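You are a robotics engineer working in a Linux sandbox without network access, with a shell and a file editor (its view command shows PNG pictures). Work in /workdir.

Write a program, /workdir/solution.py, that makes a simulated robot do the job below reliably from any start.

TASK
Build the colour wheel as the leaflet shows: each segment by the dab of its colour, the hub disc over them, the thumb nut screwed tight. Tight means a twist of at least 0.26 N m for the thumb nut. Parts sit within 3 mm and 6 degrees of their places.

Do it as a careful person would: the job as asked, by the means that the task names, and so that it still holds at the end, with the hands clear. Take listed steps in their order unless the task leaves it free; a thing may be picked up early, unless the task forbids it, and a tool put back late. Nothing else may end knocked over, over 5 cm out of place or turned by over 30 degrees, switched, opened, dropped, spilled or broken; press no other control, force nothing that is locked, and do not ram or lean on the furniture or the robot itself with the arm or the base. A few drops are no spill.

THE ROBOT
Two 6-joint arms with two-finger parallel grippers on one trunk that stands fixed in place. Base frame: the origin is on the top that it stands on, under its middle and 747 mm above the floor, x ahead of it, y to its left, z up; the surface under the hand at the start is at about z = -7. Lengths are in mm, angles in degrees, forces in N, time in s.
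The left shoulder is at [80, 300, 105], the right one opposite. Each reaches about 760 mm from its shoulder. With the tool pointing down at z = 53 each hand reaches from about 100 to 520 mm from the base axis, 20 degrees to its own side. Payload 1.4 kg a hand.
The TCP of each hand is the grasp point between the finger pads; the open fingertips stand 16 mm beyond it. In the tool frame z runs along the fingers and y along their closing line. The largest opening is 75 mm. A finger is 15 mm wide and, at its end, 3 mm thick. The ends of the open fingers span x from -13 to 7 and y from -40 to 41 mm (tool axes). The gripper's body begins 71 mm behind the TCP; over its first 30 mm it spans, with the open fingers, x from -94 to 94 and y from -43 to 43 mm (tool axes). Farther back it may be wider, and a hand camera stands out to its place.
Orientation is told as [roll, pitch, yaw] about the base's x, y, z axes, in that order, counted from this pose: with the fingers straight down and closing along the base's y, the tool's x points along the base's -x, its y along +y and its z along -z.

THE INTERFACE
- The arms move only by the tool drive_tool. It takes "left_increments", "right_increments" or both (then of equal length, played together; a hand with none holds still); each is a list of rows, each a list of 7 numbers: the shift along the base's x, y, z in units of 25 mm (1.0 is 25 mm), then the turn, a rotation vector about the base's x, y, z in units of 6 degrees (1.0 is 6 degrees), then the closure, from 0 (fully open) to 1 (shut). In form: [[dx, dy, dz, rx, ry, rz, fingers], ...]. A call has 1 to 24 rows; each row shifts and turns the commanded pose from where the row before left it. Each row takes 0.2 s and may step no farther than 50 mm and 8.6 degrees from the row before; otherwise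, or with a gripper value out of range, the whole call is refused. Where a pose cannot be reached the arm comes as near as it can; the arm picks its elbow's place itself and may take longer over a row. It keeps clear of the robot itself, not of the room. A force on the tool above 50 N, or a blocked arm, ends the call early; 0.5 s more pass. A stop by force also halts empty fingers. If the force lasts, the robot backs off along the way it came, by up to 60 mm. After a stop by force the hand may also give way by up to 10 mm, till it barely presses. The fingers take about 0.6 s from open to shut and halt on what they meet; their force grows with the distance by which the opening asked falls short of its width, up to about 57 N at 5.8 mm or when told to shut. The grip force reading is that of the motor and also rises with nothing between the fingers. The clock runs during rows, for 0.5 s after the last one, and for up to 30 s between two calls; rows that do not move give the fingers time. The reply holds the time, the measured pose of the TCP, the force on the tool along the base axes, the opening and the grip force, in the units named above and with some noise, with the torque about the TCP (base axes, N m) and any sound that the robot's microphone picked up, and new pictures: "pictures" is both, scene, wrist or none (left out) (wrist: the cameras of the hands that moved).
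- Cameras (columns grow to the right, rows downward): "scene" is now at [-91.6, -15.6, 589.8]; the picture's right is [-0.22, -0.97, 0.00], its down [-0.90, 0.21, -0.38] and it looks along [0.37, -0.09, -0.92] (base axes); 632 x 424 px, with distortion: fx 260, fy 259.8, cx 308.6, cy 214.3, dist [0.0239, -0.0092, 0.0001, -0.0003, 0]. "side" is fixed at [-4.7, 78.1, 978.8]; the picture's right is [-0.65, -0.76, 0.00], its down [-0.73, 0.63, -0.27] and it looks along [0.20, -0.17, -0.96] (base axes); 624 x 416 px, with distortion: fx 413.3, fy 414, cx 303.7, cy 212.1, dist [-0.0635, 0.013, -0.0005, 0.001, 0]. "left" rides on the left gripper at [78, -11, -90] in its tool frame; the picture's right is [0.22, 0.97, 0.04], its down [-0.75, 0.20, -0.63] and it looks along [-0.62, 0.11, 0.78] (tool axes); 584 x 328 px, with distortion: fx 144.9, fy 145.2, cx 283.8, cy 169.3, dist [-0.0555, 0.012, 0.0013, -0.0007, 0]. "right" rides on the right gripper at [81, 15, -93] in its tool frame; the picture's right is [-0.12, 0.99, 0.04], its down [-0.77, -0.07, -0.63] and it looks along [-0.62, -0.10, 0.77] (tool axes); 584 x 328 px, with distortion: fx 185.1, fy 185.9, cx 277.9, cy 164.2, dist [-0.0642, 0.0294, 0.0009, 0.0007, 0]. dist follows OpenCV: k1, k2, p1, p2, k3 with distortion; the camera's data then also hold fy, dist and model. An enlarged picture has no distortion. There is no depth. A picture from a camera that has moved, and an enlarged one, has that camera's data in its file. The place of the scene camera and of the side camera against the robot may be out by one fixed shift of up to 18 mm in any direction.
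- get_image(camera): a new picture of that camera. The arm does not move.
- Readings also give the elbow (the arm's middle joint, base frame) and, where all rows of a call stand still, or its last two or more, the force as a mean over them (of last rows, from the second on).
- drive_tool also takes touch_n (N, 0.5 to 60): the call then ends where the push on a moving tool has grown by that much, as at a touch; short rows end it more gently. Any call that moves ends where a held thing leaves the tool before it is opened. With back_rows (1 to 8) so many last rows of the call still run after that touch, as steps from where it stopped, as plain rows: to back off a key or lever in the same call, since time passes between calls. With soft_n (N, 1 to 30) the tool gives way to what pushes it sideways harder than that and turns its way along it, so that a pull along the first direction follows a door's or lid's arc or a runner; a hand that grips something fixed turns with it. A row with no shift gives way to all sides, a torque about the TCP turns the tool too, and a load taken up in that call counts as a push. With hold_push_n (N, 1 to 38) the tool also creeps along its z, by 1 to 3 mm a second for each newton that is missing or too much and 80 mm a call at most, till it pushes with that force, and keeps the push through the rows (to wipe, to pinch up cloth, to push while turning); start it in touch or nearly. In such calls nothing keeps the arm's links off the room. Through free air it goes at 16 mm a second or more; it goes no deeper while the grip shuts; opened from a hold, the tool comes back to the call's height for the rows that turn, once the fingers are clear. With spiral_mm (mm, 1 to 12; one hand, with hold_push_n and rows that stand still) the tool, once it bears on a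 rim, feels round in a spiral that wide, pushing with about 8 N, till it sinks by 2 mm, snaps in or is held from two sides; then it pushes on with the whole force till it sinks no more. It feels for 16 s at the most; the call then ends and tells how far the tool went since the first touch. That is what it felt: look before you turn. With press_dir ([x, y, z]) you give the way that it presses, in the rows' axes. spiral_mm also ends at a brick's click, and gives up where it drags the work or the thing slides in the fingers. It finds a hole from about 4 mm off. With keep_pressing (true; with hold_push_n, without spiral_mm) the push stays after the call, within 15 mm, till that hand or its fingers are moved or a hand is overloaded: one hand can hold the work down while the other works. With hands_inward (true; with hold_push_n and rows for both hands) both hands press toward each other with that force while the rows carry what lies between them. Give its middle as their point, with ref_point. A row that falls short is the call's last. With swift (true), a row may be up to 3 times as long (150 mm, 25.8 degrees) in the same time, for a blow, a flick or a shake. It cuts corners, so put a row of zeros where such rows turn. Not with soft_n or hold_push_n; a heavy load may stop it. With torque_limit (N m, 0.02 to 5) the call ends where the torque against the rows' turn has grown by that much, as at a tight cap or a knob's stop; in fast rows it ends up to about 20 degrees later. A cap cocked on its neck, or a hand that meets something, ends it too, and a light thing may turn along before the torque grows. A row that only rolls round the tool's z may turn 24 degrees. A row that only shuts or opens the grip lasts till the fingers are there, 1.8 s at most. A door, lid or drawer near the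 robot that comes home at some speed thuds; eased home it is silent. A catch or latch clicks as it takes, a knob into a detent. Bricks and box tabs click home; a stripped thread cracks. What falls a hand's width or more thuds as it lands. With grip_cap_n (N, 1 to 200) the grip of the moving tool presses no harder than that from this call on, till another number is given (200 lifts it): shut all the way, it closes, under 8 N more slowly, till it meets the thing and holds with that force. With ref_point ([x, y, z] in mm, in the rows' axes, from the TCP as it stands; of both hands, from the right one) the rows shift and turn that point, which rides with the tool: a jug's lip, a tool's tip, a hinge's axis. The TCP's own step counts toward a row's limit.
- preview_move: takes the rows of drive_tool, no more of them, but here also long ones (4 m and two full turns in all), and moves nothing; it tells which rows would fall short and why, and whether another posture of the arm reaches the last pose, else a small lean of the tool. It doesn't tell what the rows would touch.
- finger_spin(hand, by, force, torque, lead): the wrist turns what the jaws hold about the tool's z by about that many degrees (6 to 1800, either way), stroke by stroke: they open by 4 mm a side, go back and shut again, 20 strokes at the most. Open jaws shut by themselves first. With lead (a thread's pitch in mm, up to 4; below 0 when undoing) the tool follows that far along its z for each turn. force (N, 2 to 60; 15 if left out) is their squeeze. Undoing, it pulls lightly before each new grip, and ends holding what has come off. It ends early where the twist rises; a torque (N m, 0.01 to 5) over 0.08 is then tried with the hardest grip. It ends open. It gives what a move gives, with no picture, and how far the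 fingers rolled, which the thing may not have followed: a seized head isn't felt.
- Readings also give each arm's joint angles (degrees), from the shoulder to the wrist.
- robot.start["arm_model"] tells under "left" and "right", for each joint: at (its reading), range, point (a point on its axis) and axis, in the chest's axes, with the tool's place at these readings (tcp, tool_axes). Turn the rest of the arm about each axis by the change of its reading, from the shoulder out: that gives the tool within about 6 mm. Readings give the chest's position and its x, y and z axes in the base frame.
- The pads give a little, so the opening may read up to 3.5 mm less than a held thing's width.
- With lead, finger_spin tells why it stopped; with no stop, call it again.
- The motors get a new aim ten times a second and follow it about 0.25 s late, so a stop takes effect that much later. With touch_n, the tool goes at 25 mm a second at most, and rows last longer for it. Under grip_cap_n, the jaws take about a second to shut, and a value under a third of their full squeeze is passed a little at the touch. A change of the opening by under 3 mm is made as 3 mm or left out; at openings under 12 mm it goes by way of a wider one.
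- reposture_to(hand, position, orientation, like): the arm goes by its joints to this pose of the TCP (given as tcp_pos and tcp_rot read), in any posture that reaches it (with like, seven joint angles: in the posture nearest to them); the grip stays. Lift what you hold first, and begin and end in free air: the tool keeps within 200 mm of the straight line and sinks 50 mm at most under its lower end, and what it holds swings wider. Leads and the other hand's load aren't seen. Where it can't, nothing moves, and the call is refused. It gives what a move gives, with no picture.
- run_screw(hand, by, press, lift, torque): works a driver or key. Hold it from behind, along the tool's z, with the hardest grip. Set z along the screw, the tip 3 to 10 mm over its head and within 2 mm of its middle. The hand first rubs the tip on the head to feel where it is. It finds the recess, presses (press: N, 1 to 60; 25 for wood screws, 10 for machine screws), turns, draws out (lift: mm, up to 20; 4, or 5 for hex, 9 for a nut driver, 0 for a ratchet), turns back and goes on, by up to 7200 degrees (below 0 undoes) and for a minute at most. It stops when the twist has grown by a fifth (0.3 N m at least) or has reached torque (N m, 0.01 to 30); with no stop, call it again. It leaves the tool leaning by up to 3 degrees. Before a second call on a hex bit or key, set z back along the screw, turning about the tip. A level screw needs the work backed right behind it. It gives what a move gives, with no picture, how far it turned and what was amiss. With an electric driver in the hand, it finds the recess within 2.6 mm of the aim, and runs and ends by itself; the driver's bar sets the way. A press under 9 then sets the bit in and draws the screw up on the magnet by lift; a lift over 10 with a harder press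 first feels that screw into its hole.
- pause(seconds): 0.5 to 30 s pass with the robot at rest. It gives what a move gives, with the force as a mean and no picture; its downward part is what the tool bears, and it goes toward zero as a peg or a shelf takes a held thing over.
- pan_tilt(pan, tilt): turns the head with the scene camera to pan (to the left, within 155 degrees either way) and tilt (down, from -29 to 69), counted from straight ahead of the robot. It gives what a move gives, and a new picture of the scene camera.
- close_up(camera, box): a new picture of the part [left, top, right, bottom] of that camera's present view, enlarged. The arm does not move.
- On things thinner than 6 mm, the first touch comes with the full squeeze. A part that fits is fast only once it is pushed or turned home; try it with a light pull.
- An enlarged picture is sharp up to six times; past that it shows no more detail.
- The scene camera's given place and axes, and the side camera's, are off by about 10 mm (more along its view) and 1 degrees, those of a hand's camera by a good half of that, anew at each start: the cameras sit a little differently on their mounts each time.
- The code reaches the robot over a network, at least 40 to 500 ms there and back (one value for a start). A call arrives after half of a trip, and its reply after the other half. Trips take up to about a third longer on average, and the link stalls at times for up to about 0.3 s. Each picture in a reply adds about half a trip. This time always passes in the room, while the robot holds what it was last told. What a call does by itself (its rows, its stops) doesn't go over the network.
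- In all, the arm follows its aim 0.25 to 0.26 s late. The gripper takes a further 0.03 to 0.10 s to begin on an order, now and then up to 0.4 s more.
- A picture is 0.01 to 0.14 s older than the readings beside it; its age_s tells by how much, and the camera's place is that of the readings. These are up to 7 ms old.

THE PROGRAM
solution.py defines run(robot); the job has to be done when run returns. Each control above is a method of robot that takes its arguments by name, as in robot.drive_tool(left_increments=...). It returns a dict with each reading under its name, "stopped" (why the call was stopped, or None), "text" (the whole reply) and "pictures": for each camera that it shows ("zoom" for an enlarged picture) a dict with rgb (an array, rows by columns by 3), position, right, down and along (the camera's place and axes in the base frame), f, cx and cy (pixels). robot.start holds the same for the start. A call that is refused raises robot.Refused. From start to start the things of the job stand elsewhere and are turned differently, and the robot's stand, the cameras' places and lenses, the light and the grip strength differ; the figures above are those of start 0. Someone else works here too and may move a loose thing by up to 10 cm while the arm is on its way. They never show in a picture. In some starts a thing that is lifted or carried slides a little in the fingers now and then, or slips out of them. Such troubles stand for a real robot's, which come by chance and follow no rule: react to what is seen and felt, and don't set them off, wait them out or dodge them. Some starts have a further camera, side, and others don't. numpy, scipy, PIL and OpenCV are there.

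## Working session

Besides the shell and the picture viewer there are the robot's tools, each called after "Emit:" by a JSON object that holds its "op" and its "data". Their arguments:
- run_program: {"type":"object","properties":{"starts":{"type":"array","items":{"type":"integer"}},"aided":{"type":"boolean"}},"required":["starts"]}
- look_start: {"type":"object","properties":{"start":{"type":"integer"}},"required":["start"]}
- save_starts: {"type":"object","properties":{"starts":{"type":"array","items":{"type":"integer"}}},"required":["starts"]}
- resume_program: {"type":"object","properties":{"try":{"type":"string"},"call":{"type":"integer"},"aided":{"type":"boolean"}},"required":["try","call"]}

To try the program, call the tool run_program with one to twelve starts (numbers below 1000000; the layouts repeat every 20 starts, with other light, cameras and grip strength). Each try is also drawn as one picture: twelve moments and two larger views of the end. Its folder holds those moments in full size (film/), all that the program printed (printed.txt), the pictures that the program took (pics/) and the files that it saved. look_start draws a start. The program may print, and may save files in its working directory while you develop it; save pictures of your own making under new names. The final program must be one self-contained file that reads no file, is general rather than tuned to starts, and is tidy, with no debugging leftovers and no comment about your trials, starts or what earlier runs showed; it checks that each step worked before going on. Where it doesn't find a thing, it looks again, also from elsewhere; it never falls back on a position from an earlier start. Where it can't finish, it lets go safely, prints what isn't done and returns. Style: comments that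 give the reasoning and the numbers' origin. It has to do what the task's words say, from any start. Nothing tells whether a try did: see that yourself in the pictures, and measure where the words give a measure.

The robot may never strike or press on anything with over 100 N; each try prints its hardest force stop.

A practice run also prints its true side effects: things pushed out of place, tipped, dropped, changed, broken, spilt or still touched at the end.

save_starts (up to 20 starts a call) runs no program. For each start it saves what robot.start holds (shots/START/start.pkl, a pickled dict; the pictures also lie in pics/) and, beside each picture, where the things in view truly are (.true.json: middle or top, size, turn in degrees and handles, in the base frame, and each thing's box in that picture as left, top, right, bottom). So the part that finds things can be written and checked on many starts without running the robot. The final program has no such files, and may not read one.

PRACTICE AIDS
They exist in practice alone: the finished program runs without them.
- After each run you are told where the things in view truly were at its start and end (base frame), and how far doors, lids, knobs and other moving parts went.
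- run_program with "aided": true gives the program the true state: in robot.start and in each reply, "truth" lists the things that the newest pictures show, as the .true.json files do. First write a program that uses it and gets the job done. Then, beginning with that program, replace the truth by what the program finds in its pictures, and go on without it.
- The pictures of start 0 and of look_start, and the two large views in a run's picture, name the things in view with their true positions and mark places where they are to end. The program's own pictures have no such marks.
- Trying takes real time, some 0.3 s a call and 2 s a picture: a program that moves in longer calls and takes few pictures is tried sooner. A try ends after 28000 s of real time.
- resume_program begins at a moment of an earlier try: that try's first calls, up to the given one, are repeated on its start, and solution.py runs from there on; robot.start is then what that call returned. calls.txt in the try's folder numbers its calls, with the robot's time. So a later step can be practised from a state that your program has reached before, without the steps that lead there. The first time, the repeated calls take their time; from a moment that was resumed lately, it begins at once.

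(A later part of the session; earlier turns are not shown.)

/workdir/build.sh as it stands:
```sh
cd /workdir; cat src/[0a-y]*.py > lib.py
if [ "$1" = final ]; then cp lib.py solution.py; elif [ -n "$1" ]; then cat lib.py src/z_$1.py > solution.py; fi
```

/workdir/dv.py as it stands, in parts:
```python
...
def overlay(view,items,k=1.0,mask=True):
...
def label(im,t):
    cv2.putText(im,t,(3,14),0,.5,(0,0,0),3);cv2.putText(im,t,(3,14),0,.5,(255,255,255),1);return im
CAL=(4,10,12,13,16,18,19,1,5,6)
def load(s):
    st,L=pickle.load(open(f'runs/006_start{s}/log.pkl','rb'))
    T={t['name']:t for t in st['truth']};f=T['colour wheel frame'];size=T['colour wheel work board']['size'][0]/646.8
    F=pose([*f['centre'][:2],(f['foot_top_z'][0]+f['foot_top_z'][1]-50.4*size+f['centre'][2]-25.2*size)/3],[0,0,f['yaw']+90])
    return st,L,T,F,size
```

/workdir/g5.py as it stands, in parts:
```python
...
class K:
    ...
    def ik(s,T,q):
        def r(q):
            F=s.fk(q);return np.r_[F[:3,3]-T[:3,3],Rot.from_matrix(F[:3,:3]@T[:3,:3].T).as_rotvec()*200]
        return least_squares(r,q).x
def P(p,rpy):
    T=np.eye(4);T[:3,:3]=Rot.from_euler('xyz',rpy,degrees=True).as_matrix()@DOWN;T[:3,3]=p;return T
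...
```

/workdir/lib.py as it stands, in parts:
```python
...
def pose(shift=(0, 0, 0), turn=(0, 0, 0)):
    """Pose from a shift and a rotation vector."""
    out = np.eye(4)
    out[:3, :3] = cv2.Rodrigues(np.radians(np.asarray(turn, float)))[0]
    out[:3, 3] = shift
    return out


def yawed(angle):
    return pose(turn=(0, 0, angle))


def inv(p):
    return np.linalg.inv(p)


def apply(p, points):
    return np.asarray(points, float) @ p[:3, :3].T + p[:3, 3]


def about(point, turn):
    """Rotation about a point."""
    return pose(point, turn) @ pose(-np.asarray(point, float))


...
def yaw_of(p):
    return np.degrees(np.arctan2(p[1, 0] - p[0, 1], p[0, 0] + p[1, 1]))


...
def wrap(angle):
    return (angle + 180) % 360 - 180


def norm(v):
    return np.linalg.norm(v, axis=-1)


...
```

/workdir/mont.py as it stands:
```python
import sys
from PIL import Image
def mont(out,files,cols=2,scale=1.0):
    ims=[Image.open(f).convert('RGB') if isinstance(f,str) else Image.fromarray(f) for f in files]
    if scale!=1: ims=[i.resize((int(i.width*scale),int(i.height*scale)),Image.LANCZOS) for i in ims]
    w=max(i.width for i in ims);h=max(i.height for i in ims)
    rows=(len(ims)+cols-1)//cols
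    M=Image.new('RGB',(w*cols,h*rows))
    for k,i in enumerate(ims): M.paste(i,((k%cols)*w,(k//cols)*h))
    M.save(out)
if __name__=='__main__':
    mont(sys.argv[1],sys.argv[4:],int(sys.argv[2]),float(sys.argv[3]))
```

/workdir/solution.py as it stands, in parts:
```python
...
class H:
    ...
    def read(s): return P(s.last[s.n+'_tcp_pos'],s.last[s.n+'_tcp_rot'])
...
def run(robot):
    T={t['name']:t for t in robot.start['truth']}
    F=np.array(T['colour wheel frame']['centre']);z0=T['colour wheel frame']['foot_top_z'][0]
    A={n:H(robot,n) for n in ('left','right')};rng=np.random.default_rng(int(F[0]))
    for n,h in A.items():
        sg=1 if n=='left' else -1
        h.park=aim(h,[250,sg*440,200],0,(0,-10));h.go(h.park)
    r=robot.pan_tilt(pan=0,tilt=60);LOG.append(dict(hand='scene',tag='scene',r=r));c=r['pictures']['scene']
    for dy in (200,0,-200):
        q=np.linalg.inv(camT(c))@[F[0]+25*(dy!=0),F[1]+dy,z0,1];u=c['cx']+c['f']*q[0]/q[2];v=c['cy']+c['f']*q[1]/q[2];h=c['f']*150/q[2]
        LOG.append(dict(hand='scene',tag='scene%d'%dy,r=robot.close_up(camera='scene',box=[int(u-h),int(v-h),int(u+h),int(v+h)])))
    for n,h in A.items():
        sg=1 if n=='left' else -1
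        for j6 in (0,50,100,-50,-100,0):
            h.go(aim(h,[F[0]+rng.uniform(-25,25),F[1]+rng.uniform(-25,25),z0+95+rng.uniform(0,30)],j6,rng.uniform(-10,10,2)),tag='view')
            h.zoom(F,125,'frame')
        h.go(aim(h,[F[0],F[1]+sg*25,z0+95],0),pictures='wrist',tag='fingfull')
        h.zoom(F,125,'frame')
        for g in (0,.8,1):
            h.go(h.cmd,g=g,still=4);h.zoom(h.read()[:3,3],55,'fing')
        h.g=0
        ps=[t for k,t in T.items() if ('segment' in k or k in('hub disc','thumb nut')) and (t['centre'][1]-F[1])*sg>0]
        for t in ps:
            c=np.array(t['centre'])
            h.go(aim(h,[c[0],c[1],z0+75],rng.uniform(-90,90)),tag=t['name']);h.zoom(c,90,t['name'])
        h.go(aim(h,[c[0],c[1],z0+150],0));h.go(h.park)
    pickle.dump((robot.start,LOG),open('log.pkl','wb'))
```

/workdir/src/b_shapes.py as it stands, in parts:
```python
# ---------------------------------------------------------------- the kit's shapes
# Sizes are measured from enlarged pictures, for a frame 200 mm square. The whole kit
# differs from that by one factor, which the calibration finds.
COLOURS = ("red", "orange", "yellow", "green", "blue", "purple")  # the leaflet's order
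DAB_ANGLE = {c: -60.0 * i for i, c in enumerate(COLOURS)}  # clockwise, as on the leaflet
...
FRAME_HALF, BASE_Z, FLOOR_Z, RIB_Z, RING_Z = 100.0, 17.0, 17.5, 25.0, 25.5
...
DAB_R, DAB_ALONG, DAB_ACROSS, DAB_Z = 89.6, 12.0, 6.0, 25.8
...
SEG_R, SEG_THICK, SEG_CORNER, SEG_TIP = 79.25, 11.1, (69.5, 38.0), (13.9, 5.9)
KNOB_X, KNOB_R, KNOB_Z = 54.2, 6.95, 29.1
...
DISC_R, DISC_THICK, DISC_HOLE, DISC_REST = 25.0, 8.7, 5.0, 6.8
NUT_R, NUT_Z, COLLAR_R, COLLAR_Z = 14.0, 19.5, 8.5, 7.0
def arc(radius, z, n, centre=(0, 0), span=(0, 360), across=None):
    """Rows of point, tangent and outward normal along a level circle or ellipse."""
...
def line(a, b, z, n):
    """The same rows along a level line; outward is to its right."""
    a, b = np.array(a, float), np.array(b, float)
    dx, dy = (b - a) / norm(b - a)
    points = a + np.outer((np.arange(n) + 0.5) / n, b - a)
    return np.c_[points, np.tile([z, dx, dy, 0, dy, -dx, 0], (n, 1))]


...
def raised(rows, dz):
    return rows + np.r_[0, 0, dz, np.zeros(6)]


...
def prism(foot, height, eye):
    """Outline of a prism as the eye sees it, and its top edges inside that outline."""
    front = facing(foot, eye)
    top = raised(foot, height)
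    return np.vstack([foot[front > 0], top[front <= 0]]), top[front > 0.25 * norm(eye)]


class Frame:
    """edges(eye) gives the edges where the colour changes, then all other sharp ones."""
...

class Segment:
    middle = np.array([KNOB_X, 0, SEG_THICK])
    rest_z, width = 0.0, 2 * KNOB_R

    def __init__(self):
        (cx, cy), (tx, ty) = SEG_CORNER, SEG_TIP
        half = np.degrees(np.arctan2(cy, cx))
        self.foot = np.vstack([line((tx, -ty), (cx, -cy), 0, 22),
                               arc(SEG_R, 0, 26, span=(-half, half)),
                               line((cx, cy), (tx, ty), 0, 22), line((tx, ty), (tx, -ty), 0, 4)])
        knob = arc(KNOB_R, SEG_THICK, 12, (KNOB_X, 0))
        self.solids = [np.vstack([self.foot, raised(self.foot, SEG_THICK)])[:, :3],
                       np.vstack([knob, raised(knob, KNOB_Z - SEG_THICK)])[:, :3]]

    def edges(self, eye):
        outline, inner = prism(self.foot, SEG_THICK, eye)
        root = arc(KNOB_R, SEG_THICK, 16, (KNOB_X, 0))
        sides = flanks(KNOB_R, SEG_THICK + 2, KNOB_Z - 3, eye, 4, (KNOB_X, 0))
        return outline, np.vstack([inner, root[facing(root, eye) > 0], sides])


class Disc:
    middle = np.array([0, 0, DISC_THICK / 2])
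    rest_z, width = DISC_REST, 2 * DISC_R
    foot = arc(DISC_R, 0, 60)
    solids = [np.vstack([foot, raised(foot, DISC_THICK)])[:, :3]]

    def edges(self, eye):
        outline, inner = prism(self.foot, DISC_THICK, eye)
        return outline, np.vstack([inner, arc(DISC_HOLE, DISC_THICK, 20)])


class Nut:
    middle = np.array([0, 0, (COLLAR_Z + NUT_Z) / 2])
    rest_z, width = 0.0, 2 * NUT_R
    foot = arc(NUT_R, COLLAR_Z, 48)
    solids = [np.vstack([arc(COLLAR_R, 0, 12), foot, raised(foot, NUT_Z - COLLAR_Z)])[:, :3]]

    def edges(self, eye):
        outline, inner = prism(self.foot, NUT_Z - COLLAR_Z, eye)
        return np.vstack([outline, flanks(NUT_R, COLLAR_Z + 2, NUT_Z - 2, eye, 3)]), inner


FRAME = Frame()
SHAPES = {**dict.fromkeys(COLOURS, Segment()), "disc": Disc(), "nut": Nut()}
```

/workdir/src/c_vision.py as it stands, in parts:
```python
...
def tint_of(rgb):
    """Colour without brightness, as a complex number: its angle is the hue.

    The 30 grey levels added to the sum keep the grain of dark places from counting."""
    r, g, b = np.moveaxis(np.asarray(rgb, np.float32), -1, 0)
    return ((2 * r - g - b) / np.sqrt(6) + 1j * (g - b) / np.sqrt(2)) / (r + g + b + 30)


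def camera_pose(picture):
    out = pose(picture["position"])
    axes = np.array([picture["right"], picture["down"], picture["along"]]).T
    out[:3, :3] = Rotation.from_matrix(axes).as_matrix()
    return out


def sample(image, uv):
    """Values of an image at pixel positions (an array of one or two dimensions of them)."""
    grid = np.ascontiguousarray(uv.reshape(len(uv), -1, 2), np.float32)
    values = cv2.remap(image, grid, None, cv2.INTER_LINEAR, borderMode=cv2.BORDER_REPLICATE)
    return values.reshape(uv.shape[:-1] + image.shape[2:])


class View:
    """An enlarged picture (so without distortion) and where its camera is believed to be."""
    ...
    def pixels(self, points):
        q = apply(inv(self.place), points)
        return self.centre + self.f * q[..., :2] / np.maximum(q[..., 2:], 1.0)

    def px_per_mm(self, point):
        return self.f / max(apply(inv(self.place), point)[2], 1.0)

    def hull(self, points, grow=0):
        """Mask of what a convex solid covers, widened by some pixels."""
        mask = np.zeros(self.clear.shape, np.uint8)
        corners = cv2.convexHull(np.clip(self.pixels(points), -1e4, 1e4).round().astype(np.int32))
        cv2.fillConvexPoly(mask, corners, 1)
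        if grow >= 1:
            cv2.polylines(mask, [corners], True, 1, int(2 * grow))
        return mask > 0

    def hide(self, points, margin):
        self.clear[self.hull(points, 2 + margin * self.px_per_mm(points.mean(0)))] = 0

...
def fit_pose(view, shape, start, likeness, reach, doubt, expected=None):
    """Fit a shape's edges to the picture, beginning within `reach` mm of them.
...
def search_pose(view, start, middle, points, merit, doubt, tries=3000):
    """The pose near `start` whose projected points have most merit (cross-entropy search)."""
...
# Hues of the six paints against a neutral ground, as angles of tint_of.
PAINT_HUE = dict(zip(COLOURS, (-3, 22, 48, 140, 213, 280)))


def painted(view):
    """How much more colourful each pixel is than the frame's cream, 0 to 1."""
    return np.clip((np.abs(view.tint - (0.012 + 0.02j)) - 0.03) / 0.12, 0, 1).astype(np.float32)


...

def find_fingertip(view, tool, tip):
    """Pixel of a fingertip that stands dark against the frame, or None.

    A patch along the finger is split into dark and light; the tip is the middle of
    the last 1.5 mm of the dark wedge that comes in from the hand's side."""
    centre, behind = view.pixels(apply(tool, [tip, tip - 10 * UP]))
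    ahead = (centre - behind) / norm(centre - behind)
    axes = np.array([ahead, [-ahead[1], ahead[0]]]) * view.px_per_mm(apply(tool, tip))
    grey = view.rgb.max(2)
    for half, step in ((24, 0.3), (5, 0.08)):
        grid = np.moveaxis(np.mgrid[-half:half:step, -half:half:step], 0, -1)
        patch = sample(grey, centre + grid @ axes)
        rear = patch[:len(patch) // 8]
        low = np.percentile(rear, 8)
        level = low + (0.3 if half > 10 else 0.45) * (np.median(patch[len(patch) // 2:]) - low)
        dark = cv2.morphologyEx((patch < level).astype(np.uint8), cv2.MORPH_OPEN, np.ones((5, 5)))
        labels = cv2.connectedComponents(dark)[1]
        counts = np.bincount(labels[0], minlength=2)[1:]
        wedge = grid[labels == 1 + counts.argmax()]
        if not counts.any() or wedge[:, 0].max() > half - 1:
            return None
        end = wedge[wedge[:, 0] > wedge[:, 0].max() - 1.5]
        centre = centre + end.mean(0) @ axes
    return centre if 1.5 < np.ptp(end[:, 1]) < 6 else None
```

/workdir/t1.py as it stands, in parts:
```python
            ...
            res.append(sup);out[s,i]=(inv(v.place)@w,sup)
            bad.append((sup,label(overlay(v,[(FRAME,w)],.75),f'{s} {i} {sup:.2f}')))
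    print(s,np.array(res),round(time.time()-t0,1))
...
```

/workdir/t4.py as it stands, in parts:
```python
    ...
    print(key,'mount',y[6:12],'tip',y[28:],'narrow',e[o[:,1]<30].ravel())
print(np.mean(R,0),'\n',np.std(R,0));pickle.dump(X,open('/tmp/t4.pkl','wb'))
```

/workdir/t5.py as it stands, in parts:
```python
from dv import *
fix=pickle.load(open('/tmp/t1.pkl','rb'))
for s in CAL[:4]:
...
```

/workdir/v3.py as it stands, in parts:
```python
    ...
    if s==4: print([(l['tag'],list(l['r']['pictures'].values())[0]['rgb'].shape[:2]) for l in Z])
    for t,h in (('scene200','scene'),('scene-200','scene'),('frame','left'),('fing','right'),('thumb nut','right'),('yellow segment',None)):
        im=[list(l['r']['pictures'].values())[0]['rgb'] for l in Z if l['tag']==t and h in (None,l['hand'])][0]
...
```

View /tmp/a.png

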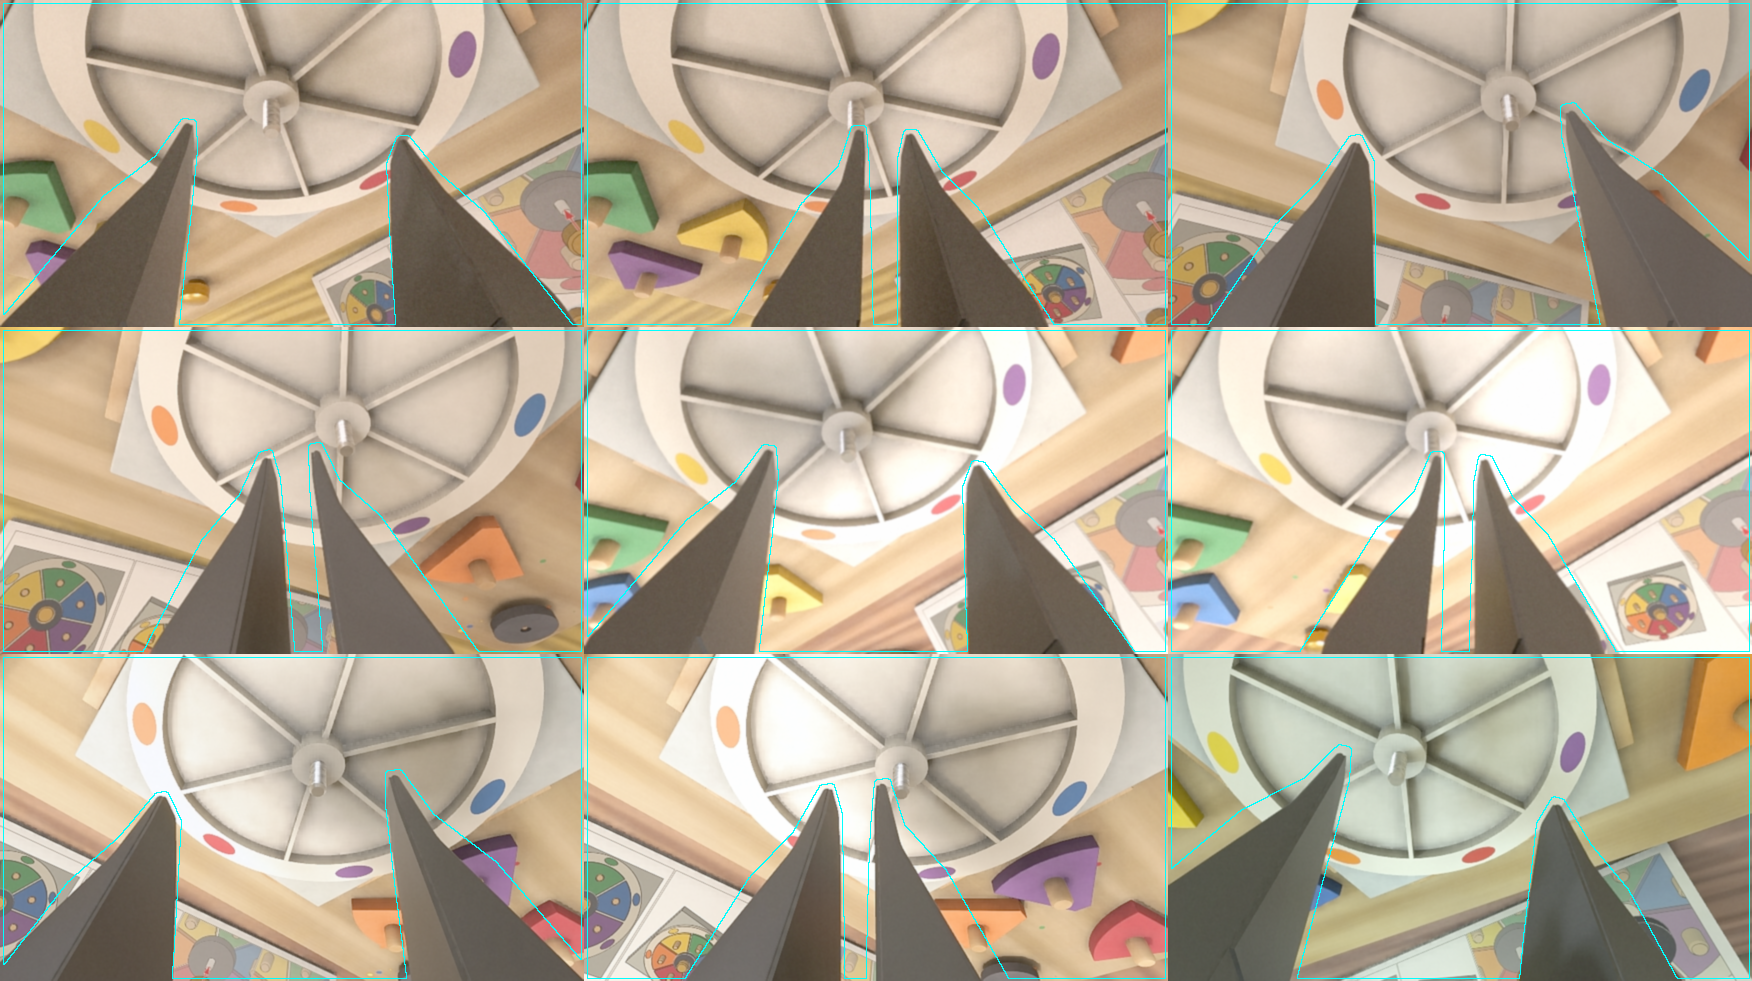

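```bash
cd /workdir && python3 -c "
from dv import *
from g5 import K,P
st,L,T,F,size=load(4)
for n in('left','right'):
  m=st['arm_model'][n]
  for k in m: print(k,np.array(m[k]).tolist())
print(L[5]['r']['text'] if 'cmd' in L[5] else L[6]['r']['text'])
E=[]
for s in CAL:
  st,L,T,F,size=load(s)
  for n in('left','right'):
    k=K(st,n);qp=k.at;e=[]
    for l in L:
      if 'cmd' in l and l['hand']==n:
        r=l['r'];q=np.delete(r[n+'_joint angles'],2);qa=k.ik(P(r[n+'_tcp_pos'],r[n+'_tcp_rot']),q);qc=k.ik(l['cmd'],q)
        if abs(qc-qp).max()>1:e.append(np.r_[qc-qp,qa-qc])
        qp=qc
    e=np.array(e);E.append(e)
    if s in(4,10) and n=='left':print(e)
    print(s,n[0],e[:,6:].mean(0),e[:,6:].std(0),(e[:,6:]*np.sign(e[:,:6])).mean(0))
"; cat runs/006_start4/calls.txt | cut -c1-150 | head -12
```

```text
at [0.48, 25.57, 0.01, 76.31, 80.55, 89.65, 0.36]
range [[-148.0, 173.0], [-88.0, 118.0], [0.0, 0.0], [2.0, 175.0], [-88.0, 88.0], [2.0, 178.0], [-118.0, 118.0]]
point [[60.0, 300.0, -40.9], [80.0, 299.8, 0.0], [80.0, 299.8, 0.0], [193.9, 298.8, 238.2], [446.0, 296.7, 246.4], [482.4, 296.4, 170.8], [441.4, 296.6, 137.2]]
axis [[0.0, 0.0, -1.0], [0.0085, 1.0, 0.0], [0.0, 0.0, 0.0], [0.0085, 1.0, 0.0], [0.0085, 1.0, 0.0], [0.9991, -0.0085, -0.0425], [0.0425, 0.0057, 0.9991]]
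slides [False, False, False, False, False, False, False]
tcp [391.9, 295.9, 8.2]
tool_axes [[-0.9991, 0.0022, 0.0425], [0.0019, 1.0, -0.0058], [-0.0425, -0.0057, -0.9991]]
at [0.44, 26.61, 0.0, 73.5, 81.81, 89.59, 0.4]
range [[-148.0, 173.0], [-88.0, 118.0], [0.0, 0.0], [2.0, 175.0], [-88.0, 88.0], [2.0, 178.0], [-118.0, 118.0]]
point [[60.0, -300.0, -40.9], [80.0, -299.8, 0.0], [80.0, -299.8, 0.0], [198.3, -298.9, 236.1], [450.0, -297.0, 252.1], [487.0, -296.8, 176.8], [446.3, -296.8, 142.9]]
axis [[0.0, 0.0, 1.0], [-0.0076, 1.0, 0.0], [0.0, 0.0, 0.0], [-0.0076, 1.0, 0.0], [-0.0076, 1.0, 0.0], [-0.9994, -0.0076, 0.0336], [-0.0336, 0.0068, -0.9994]]
slides [False, False, False, False, False, False, False]
tcp [397.9, -295.9, 13.4]
tool_axes [[-0.9994, -0.0006, 0.0336], [-0.0004, 1.0, 0.0069], [-0.0336, 0.0068, -0.9994]]
clock: 12.0
left_tcp_pos: [302.2, -52.7, 134.6]
left_tcp_rot: [8.4, -9.5, -56.5]
left_force: [0.1, 2.4, -0.3]
left_wrist_torque: [0.0, -0.02, 0.04]
left_opening: 74.9
left_grip_force: 0.0
left_joint angles: [58.7, 40.1, 0.0, 47.5, 83.2, 98.8, 2.1]
left_elbow: [159.0, 137.9, 307.0]
right_tcp_pos: [251.9, -439.7, 198.5]
right_tcp_rot: [-0.2, -9.7, -36.5]
right_force: [0.5, 0.2, -0.7]
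right_wrist_torque: [-0.05, 0.0, 0.0]
right_opening: 74.9
right_grip_force: 0.0
right_joint angles: [-36.0, -4.5, 0.0, 91.1, 83.8, 90.3, 0.5]
right_elbow: [59.1, -299.9, 368.0]
left joints allow a turn about the tool's z of: [120.0, -120.0]
chest position: [-0.1, 0.2, 105.1]
chest axes: [[1.0, 0.0, 0.0], [0.0, 1.0, 0.0], [0.0, 0.0, 1.0]]
head pan, tilt: [0.0, 59.9]
[[ -36.82  -30.55   14.84    3.27    0.35   -0.35   -0.16    0.68   -0.17   -0.32    0.16   -0.2 ]
 [  95.16   46.49  -45.63    0.18    8.87    1.96   -0.13   -1.27    1.77   -0.7    -0.11    0.22]
 [ -10.07    2.46   -2.13    0.     -8.37   44.31    0.05   -0.54    0.67   -0.17    0.45   -0.39]
 [  -0.18   -5.32    9.64    0.      1.1    49.79   -0.31    0.27    0.13   -0.07   -0.19   -0.3 ]
 [  11.96    2.72    0.7    -2.84    8.5  -138.95   -0.12   -0.08    0.6    -0.37   -0.1     0.22]
 [  -0.44   -2.41    2.5     2.84   -3.63  -49.8     0.17    0.36   -0.04   -0.19    0.11    0.27]
 [ -10.85   10.82  -20.53   -0.    -14.94   91.24    0.14   -1.19    1.59   -0.43    0.15   -0.37]
 [   2.07   -5.86   11.6    -0.      8.48    1.42   -0.17   -0.17    0.9    -0.46   -0.13   -0.35]
 [ -19.23  -39.15   61.02  -17.09   -0.     76.56    0.16    0.11   -0.16    0.25    0.05   -0.22]
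 [   2.9    28.59  -38.29    9.7    -0.   -110.38   -0.31   -0.48    0.32   -0.14   -0.08    0.08]
 [ -28.84  -29.34   39.1    -9.76    0.     82.14    0.18    0.29   -0.47    0.26    0.21   -0.01]
 [  11.54   31.22  -42.1    10.87   -0.    -87.07   -0.42   -0.94    1.03   -0.44    0.11    0.1 ]
 [  -4.04   -4.59  -10.93    6.27    0.     38.75    0.26   -0.01    0.69   -0.43    0.08   -0.1 ]
 [ -49.97  -35.62   35.05   -0.18    0.      0.02   -0.23    0.26    0.07   -0.24    0.29   -0.07]]
4 l [-0.06 -0.19  0.49 -0.25  0.07 -0.08] [0.21 0.58 0.64 0.26 0.17 0.22] [-0.1  -0.45 -0.37 -0.1  -0.04 -0.15]
4 r [-0.08  0.3  -0.11 -0.04  0.03  0.13] [0.21 0.29 0.41 0.32 0.21 0.25] [-0.17 -0.12 -0.01 -0.1  -0.09 -0.13]
[[ -36.78  -30.64   14.81    4.32    0.36   -0.41    0.68   -0.14    1.01   -0.46    0.54    0.8 ]
 [  98.12   38.92  -33.85    0.13    4.63    0.96    0.04   -0.94    1.87   -1.32   -0.1     0.44]
 [  -5.12   -8.03   14.75   -9.63   -3.89   44.44    0.05    0.44   -0.33    0.52    0.27   -0.38]
 [  -6.88   -6.93   10.91   -2.76    0.08   48.43    0.11    0.14    0.33   -0.06   -0.04   -0.32]
 [  18.51   12.37  -16.38   12.39    7.7  -136.09    0.04   -0.27    0.89   -0.41   -0.21    0.42]
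 [  -9.18   -3.84    5.11   -0.    -10.76  -52.34    0.07   -0.08    0.66   -0.38    0.31   -0.16]
 [   1.71    8.53  -14.71    0.     10.73   97.07    0.07   -0.5     0.89   -0.26   -0.18   -0.28]
 [  -5.86   -6.76   13.64   -3.85   -8.49   -2.47    0.31   -0.29    0.56    0.14    0.5     0.45]
 [ -40.91  -31.88   44.07  -12.18   -0.     12.27    0.53    0.33   -0.33    0.34    0.13    0.58]
 [  12.99   22.86  -26.54    3.68   -0.      4.6    -0.37   -0.59    0.7    -0.4     0.09   -0.22]
 [  10.73  -24.54   28.11   -3.57    0.     -4.65    0.13    0.37   -0.35    0.1     0.08    0.25]
 [ -33.29   18.65  -20.38    1.73   -0.     64.81   -0.23   -0.2     0.21   -0.01    0.     -0.5 ]
 [   7.48    4.63  -23.81   14.2    -0.    -77.03   -0.29   -0.29    0.1    -0.04    0.02    0.25]
 [ -48.31  -23.98   19.08   -0.13   -0.     -0.     -0.36   -0.01    0.51   -0.3     0.44   -0.32]]
10 l [ 0.06 -0.14  0.48 -0.18  0.13  0.07] [0.3  0.37 0.59 0.43 0.24 0.41] [-0.11 -0.25 -0.19 -0.23 -0.12 -0.17]
10 r [ 0.   -0.23  0.07  0.2   0.07 -0.  ] [0.2  0.31 0.35 0.4  0.27 0.26] [-0.09  0.04  0.04 -0.17 -0.21 -0.17]
12 l [-0.    0.2   0.14 -0.2   0.07 -0.  ] [0.15 0.3  0.29 0.25 0.21 0.27] [-0.09 -0.25 -0.08 -0.13 -0.07 -0.17]
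12 r [-0.09  0.21  0.02 -0.17  0.12 -0.06] [0.24 0.41 0.31 0.33 0.22 0.36] [-0.14 -0.32 -0.25 -0.18 -0.08 -0.19]
13 l [-0.03  0.26  0.22 -0.33  0.11  0.07] [0.25 0.33 0.35 0.35 0.22 0.27] [-0.13 -0.31 -0.14 -0.13 -0.01 -0.08]
13 r [-0.14  0.22 -0.53  0.5   0.09 -0.  ] [0.14 0.29 0.42 0.35 0.22 0.29] [-0.03 -0.15  0.   -0.14 -0.13 -0.22]
16 l [ 0.07  0.03  0.16 -0.05  0.1   0.11] [0.25 0.37 0.43 0.32 0.19 0.28] [-0.14 -0.09  0.06 -0.13 -0.08 -0.22]
16 r [-0.04  0.07  0.11 -0.07  0.08  0.  ] [0.31 0.42 0.57 0.36 0.21 0.38] [-0.   -0.16 -0.1  -0.04 -0.08 -0.27]
18 l [ 0.1   0.12  0.24 -0.22  0.08  0.08] [0.21 0.41 0.43 0.42 0.23 0.27] [-0.14 -0.26 -0.17 -0.33 -0.11 -0.17]
18 r [-0.03  0.01  0.28 -0.16  0.02  0.06] [0.2  0.51 0.53 0.37 0.17 0.18] [-0.15 -0.24 -0.11 -0.12 -0.1  -0.06]
19 l [ 0.04  0.43 -0.35  0.06  0.06  0.06] [0.2  0.37 0.7  0.41 0.18 0.31] [-0.13 -0.29 -0.16 -0.21 -0.05 -0.14]
19 r [ 0.06  0.14 -0.1  -0.    0.06  0.13] [0.27 0.43 0.31 0.26 0.19 0.26] [-0.21 -0.34 -0.06  0.   -0.13 -0.18]
1 l [-0.01  0.42 -0.71  0.38  0.11  0.09] [0.18 0.4  0.7  0.4  0.2  0.28] [-0.14 -0.18  0.21  0.1  -0.07 -0.14]
1 r [-0.08  0.26 -0.03 -0.12  0.08  0.01] [0.32 0.36 0.52 0.35 0.17 0.28] [-0.16 -0.29 -0.19 -0.12 -0.01 -0.15]
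5 l [ 0.04  0.2  -0.18 -0.03  0.06  0.07] [0.24 0.38 0.44 0.38 0.34 0.36] [-0.16 -0.2  -0.15 -0.21 -0.17 -0.33]
5 r [ 0.12 -0.19  0.51 -0.14  0.06  0.18] [0.18 0.36 0.33 0.3  0.25 0.25] [-0.14 -0.13 -0.04 -0.17 -0.13 -0.18]
6 l [-0.02 -0.17  0.53 -0.21  0.1  -0.03] [0.23 0.35 0.49 0.35 0.26 0.27] [-0.03 -0.11 -0.02 -0.23 -0.08 -0.06]
6 r [-0.03 -0.06  0.13 -0.02  0.06 -0.01] [0.29 0.34 0.34 0.32 0.22 0.4 ] [-0.15 -0.24 -0.16 -0.12 -0.16 -0.16]
1 2.5 s drive_tool
2 5.1 s drive_tool
3 6.5 s pan_tilt
4 6.8 s close_up
5 7.1 s close_up
6 7.4 s close_up
7 12.0 s drive_tool
8 12.2 s close_up
9 15.0 s drive_tool
10 15.3 s close_up
11 18.1 s drive_tool
12 18.3 s close_up
```

```bash
cd /workdir && python3 - <<'EOF'
import re
p='src/b_shapes.py';s=open(p).read()
s=s.replace('''class Segment:
    middle = np.array([KNOB_X, 0, SEG_THICK])
    rest_z, width = 0.0, 2 * KNOB_R

    def __init__(self):
''','''class Segment:
    """`sunk` is how much of its height a pocket hides."""
    middle = np.array([50.0, 0, SEG_THICK])
    handle = np.array([KNOB_X, 0, SEG_THICK + 2.5])  # the lowest that the fingertips go
    rest_z, width, waist = 0.0, 2 * KNOB_R, SEG_THICK / 2
    look_alike = (0, 120, 240)  # it is nearly an equilateral triangle

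    def __init__(self, sunk=0.0):
        self.sunk = sunk
''')
s=s.replace("outline, inner = prism(self.foot, SEG_THICK, eye)","outline, inner = prism(raised(self.foot, self.sunk), SEG_THICK - self.sunk, eye)")
s=s.replace('''    rest_z, width = DISC_REST, 2 * DISC_R
''','''    handle = np.array([0, 0, 0.5])
    rest_z, width, waist, look_alike = DISC_REST, 2 * DISC_R, DISC_THICK / 2, (0,)
''')
s=s.replace('''    rest_z, width = 0.0, 2 * NUT_R
''','''    handle = np.array([0, 0, 4.0])
    rest_z, width, waist, look_alike = 0.0, 2 * NUT_R, (COLLAR_Z + NUT_Z) / 2, (0,)
''')
s=s.replace('''FRAME = Frame()
''','''FRAME, SEATED = Frame(), Segment(sunk=RIB_Z - FLOOR_Z)
''')
s=s.rstrip()+'''

# One finger in tool axes, as slices of z, span in x and thickness from its pad outward.
FINGER = np.array([[(x, y, z) for x in span for y in (0, thick)] for z, span, thick in
                   ((16, (-6, 7), 3.5), (-5, (-20, 7), 8), (-20, (-30, 5), 17), (-60, (-55, -5), 35))])


'''
open(p,'w').write(s)

p='src/c_vision.py';s=open(p).read()
s=s.replace('''PAINT_HUE = dict(zip(COLOURS, (-3, 22, 48, 140, 213, 280)))
''','''PAINT_HUE = dict(zip(COLOURS, (-3, 22, 48, 140, 213, 280)))
CREAM = 0.012 + 0.02j  # the frame's tint in average light
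''').replace("(0.012 + 0.02j)","CREAM")
s=s.replace('''    def hull(self''','''    def on_level(self, uv, z):
        """The point at height z that a pixel shows."""
        ray = self.place[:3, :3] @ np.r_[(uv - self.centre) / self.f, 1]
        return self.place[:3, 3] + ray * (z - self.place[2, 3]) / ray[2]

    def hull(self''')
s=s.replace('''def find_fingertip(''','''class Palette:
    """The colours as one camera shows them, learnt from the dabs and the board."""

    def __init__(self):
        self.samples = {}

    def learn(self, view, frame):
        spots = {c: apply(yawed(a), [(DAB_R, y, DAB_Z) for y in (-6, 0, 6)]) for c, a in DAB_ANGLE.items()}
        spots["ring"] = arc(DAB_R, RING_Z, 12)[:, :3]
        spots["board"] = np.vstack([line((x, -110), (x, 110), 0, 15)[:, :3] for x in (125, 150)])
        for name, points in spots.items():
            uv = view.pixels(apply(frame, points * view.size))
            self.samples.setdefault(name, []).extend(sample(view.rgb, uv)[sample(view.clear, uv) > 0.99])

    def rgb(self, name):
        return np.median(self.samples[name], 0)

    def likeness(self, view, name):
        """How much each pixel looks like a part, 0 to 1."""
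        ring = tint_of(self.rgb("ring"))
        if name == "disc":  # dark grey, a little bluer than the ring
            dark = 3 - 4 * view.rgb.max(2) / self.rgb("ring").max()
            grey = 2.2 - np.abs(view.tint - (ring - 0.02 - 0.03j)) / 0.035
            return (np.clip(dark, 0, 1) * np.clip(grey, 0, 1)).astype(np.float32)
        paints = ("orange", "yellow") if name == "nut" else (name,)  # brass lies between these
        own = np.mean([tint_of(self.rgb(c)) for c in paints]) - ring
        tint = (view.tint - ring) / own
        board = np.clip(((tint_of(self.rgb("board")) - ring) / own).real, 0, 0.7)
        # The warm paints are only some 22 degrees of hue apart, the cool ones 60 and more.
        spread = 14 if name in ("red", "orange", "yellow") else 28
        match = np.exp(-(np.angle(tint, deg=True) / spread) ** 4)
        return (np.clip((tint.real - board) / (1 - board), 0, 1) * match).astype(np.float32)


def find_part(view, shape, likeness, start, doubt, any_turn=False):
    """Pose of a part near `start`, and how well the picture bears it out (0 to 1)."""
    rim = shape.foot[::2].copy()
    rim[:, 2] = shape.waist
    inside, outside = (rim[:, :3] + d * rim[:, 6:] for d in (-4, 5))
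    # A hidden place speaks neither for the part nor much against it.
    soft = cv2.GaussianBlur(np.where(view.clear > 0, likeness, np.float32(0.3)), (0, 0),
                            2 * view.px_per_mm(apply(start, shape.middle)))

    def merit(uv):
        values = sample(soft, uv)
        return values[:, :len(rim)].mean(1) - values[:, len(rim):].mean(1)

    def search(near, spread):
        return search_pose(view, near, shape.middle, np.vstack([inside, outside]), merit, spread, 1500)

    rough = [search(start, doubt)]
    if any_turn:
        pivot = shape.middle * view.size
        rough = [search(rough[0] @ about(pivot, (0, 0, a)), np.minimum(doubt, 5)) for a in shape.look_alike]
    found = []
    for guess in rough:
        expected = start @ about(shape.middle * view.size, (0, 0, any_turn * yaw_of(inv(start) @ guess)))
        where, support = fit_pose(view, shape, guess, likeness, 4, doubt, expected)
        uv = view.pixels(apply(where, inside * view.size))
        shown = np.mean((sample(likeness, uv) > 0.3) & (sample(view.clear, uv) > 0.5))
        found.append((where, support * min(1.0, shown / 0.5)))
    return max(found, key=lambda f: f[1])


def spot_part(view, shape, likeness, area, z):
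    """Where within the area (its corners) a patch of about the part's size stands out most."""
    radius = norm(shape.foot[:, :2] - shape.middle[:2]).min() * view.px_per_mm(area.mean(0))
    near, far = (cv2.GaussianBlur(likeness * view.clear, (0, 0), k * radius) for k in (0.5, 1.3))
    contrast = np.where(view.hull(area), near - 1.2 * far, -1)
    return view.on_level(np.array(np.unravel_index(contrast.argmax(), contrast.shape))[::-1], z)


def find_fingertip(''')
open(p,'w').write(s)
EOF
sh build.sh; cat > t6.py <<'EOF'
from dv import *
from g5 import P
import time,sys
fix=pickle.load(open('/tmp/t1.pkl','rb'));Ms=pickle.load(open('/tmp/t4.pkl','rb'))
NM={**{c+' segment':c for c in COLOURS},'hub disc':'disc','thumb nut':'nut'}
def fingers(v,M,w):
    for sg in(-1,1):
        for k in range(3): v.hide(apply(v.place@inv(M),(np.vstack(FINGER[k:k+2])+[0,w/2,0])*[1,sg,1]),.5)
out=[]
for s in CAL:
    st,L,T,F,size=load(s);pal={n:Palette() for n in('scene','left','right')};t0=time.time()
    for i,l in enumerate(L):
        if l['tag'] in('frame','scene0'):
            v=View(l['r']['pictures']['zoom'],F@inv(fix[s,i][0]),size)
            if l['hand']!='scene':fingers(v,Ms[s,l['hand']],75)
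            else: SC=v.place
            pal[l['hand']].learn(v,F)
    res=[]
    for k,n in NM.items():
        sh=SHAPES[n];c=np.array(T[k]['centre'])
        for l in L:
            if 'zoom' not in l['r']['pictures']:continue
            z=l['r']['pictures']['zoom']
            if l['tag']==('scene200' if c[1]>F[1,3] else 'scene-200'):
                v=View(z,SC,size);area=apply(F,np.array([(x,y,10) for x in(-115,175) for y in(-320,320)])*size);d=(8,8,1,.5,.5,120)
            elif l['tag']==k:
                v=View(z,camera_pose(z),size);fingers(v,Ms[s,l['hand']],75);area=c+arc(100,0,12)[:,:3];d=(8,8,8,3,3,120)
            else:continue
            lk=pal[l['hand']].likeness(v,n)
            p=spot_part(v,sh,lk,area,F[2,3]+(sh.rest_z+sh.middle[2])*size)
            w,sup=find_part(v,sh,lk,pose(p-sh.middle*size),d,True)
            e=apply(w,[46.6*size*(n in COLOURS),0,0])[:2]-c[:2];ey=wrap(yaw_of(w)-T[k]['yaw']-90)*(n in COLOURS)
            res.append(f'{sup:.2f}'+(f'({norm(e):.1f},{ey:.0f})' if l['hand']=='scene' else f'({ey:.0f})'))
            u=v.pixels(apply(w,sh.middle));im=overlay(v,[(sh,w)]);cut=lambda im:cv2.getRectSubPix(im,(190,190),(float(u[0]),float(u[1])))
            out.append((sup,n,label(np.hstack([cut(im),cut(np.dstack([lk*255]*3).astype(np.uint8))]),f'{s} {n} {sup:.2f}')))
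    print(s,*res,round(time.time()-t0,1))
out.sort(key=lambda x:x[0])
mont('/tmp/a.png',[o[2] for o in out if o[1] in COLOURS][:12]+[o[2] for o in out if o[1]=='disc'][:4]+[o[2] for o in out if o[1]=='nut'][:8],4)
EOF
python3 t6.py
```

```text
4 1.00(0.4,-1) 1.00(0) 1.00(1.5,-0) 1.00(0) 0.97(2.1,-1) 0.99(1) 0.65(1.1,0) 1.00(2) 1.00(1.4,0) 1.00(1) 0.46(10.9,119) 0.95(1) 0.55(1.4,0) 0.47(-0) 1.00(1.7,-0) 0.98(-0) 2.0
10 0.99(2.9,-0) 1.00(-2) 0.73(2.4,-0) 0.72(-2) 1.00(0.4,0) 0.99(3) 0.65(0.1,-0) 1.00(3) 0.65(1.4,-0) 1.00(2) 0.62(4.5,-0) 0.96(-1) 0.87(2.5,0) 0.98(0) 0.67(1.9,-0) 0.00(-0) 2.0
12 1.00(2.4,-1) 1.00(-0) 1.00(2.0,-1) 1.00(-1) 0.81(0.8,-0) 1.00(-1) 0.62(1.3,-0) 0.99(-2) 0.93(0.8,-0) 1.00(-1) 0.65(2.0,0) 1.00(-0) 0.87(1.7,-0) 0.42(0) 1.00(1.5,0) 0.89(0) 1.9
13 0.93(1.1,0) 1.00(2) 0.96(1.9,0) 1.00(0) 1.00(1.3,-0) 1.00(2) 0.61(2.1,0) 0.95(0) 0.72(1.3,1) 1.00(0) 0.61(1.9,0) 1.00(2) 0.88(2.5,0) 0.00(-0) 0.00(1.1,0) 0.96(0) 2.0
16 1.00(1.8,0) 1.00(0) 0.95(2.5,0) 0.99(-0) 1.00(1.9,1) 0.95(-2) 0.65(1.8,0) 0.97(-2) 0.65(1.6,1) 1.00(0) 0.64(2.6,1) 0.86(-2) 0.77(2.5,0) 1.00(0) 1.00(1.3,0) 0.93(0) 2.0
18 1.00(0.4,-0) 0.99(-3) 1.00(1.6,-0) 0.92(6) 1.00(1.2,0) 1.00(-2) 0.65(0.9,-0) 1.00(-2) 0.96(1.7,0) 1.00(6) 0.64(2.2,1) 1.00(7) 0.92(1.2,0) 1.00(-0) 1.00(1.0,0) 0.91(-0) 2.0
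19 1.00(2.1,0) 1.00(-3) 1.00(2.4,1) 1.00(3) 1.00(1.2,1) 1.00(3) 0.64(2.1,0) 0.99(-3) 0.92(2.1,0) 1.00(-3) 0.65(1.7,0) 0.95(3) 0.68(2.4,0) 0.13(-0) 1.00(0.9,-0) 1.00(0) 2.0
1 1.00(1.3,0) 1.00(3) 1.00(2.8,0) 1.00(2) 0.85(2.2,1) 1.00(3) 0.65(1.1,0) 0.97(3) 1.00(0.6,0) 1.00(3) 0.58(1.2,1) 0.99(2) 0.90(1.7,0) 0.98(-0) 1.00(1.3,0) 0.94(0) 1.9
5 1.00(2.0,0) 1.00(3) 1.00(1.8,1) 0.92(3) 0.95(2.6,1) 0.95(4) 0.61(1.8,-0) 1.00(-2) 0.70(2.3,0) 1.00(-2) 0.61(1.8,0) 0.96(-2) 0.65(2.3,0) 0.08(-0) 1.00(1.5,0) 1.00(-0) 1.9
6 1.00(1.8,-0) 1.00(-5) 1.00(0.8,-0) 1.00(0) 1.00(1.4,0) 1.00(-1) 0.62(2.3,-0) 1.00(-5) 1.00(1.7,-0) 1.00(-5) 0.64(6.6,-0) 1.00(-1) 0.93(2.3,0) 0.00(0) 1.00(1.4,0) 0.91(0) 1.9
```

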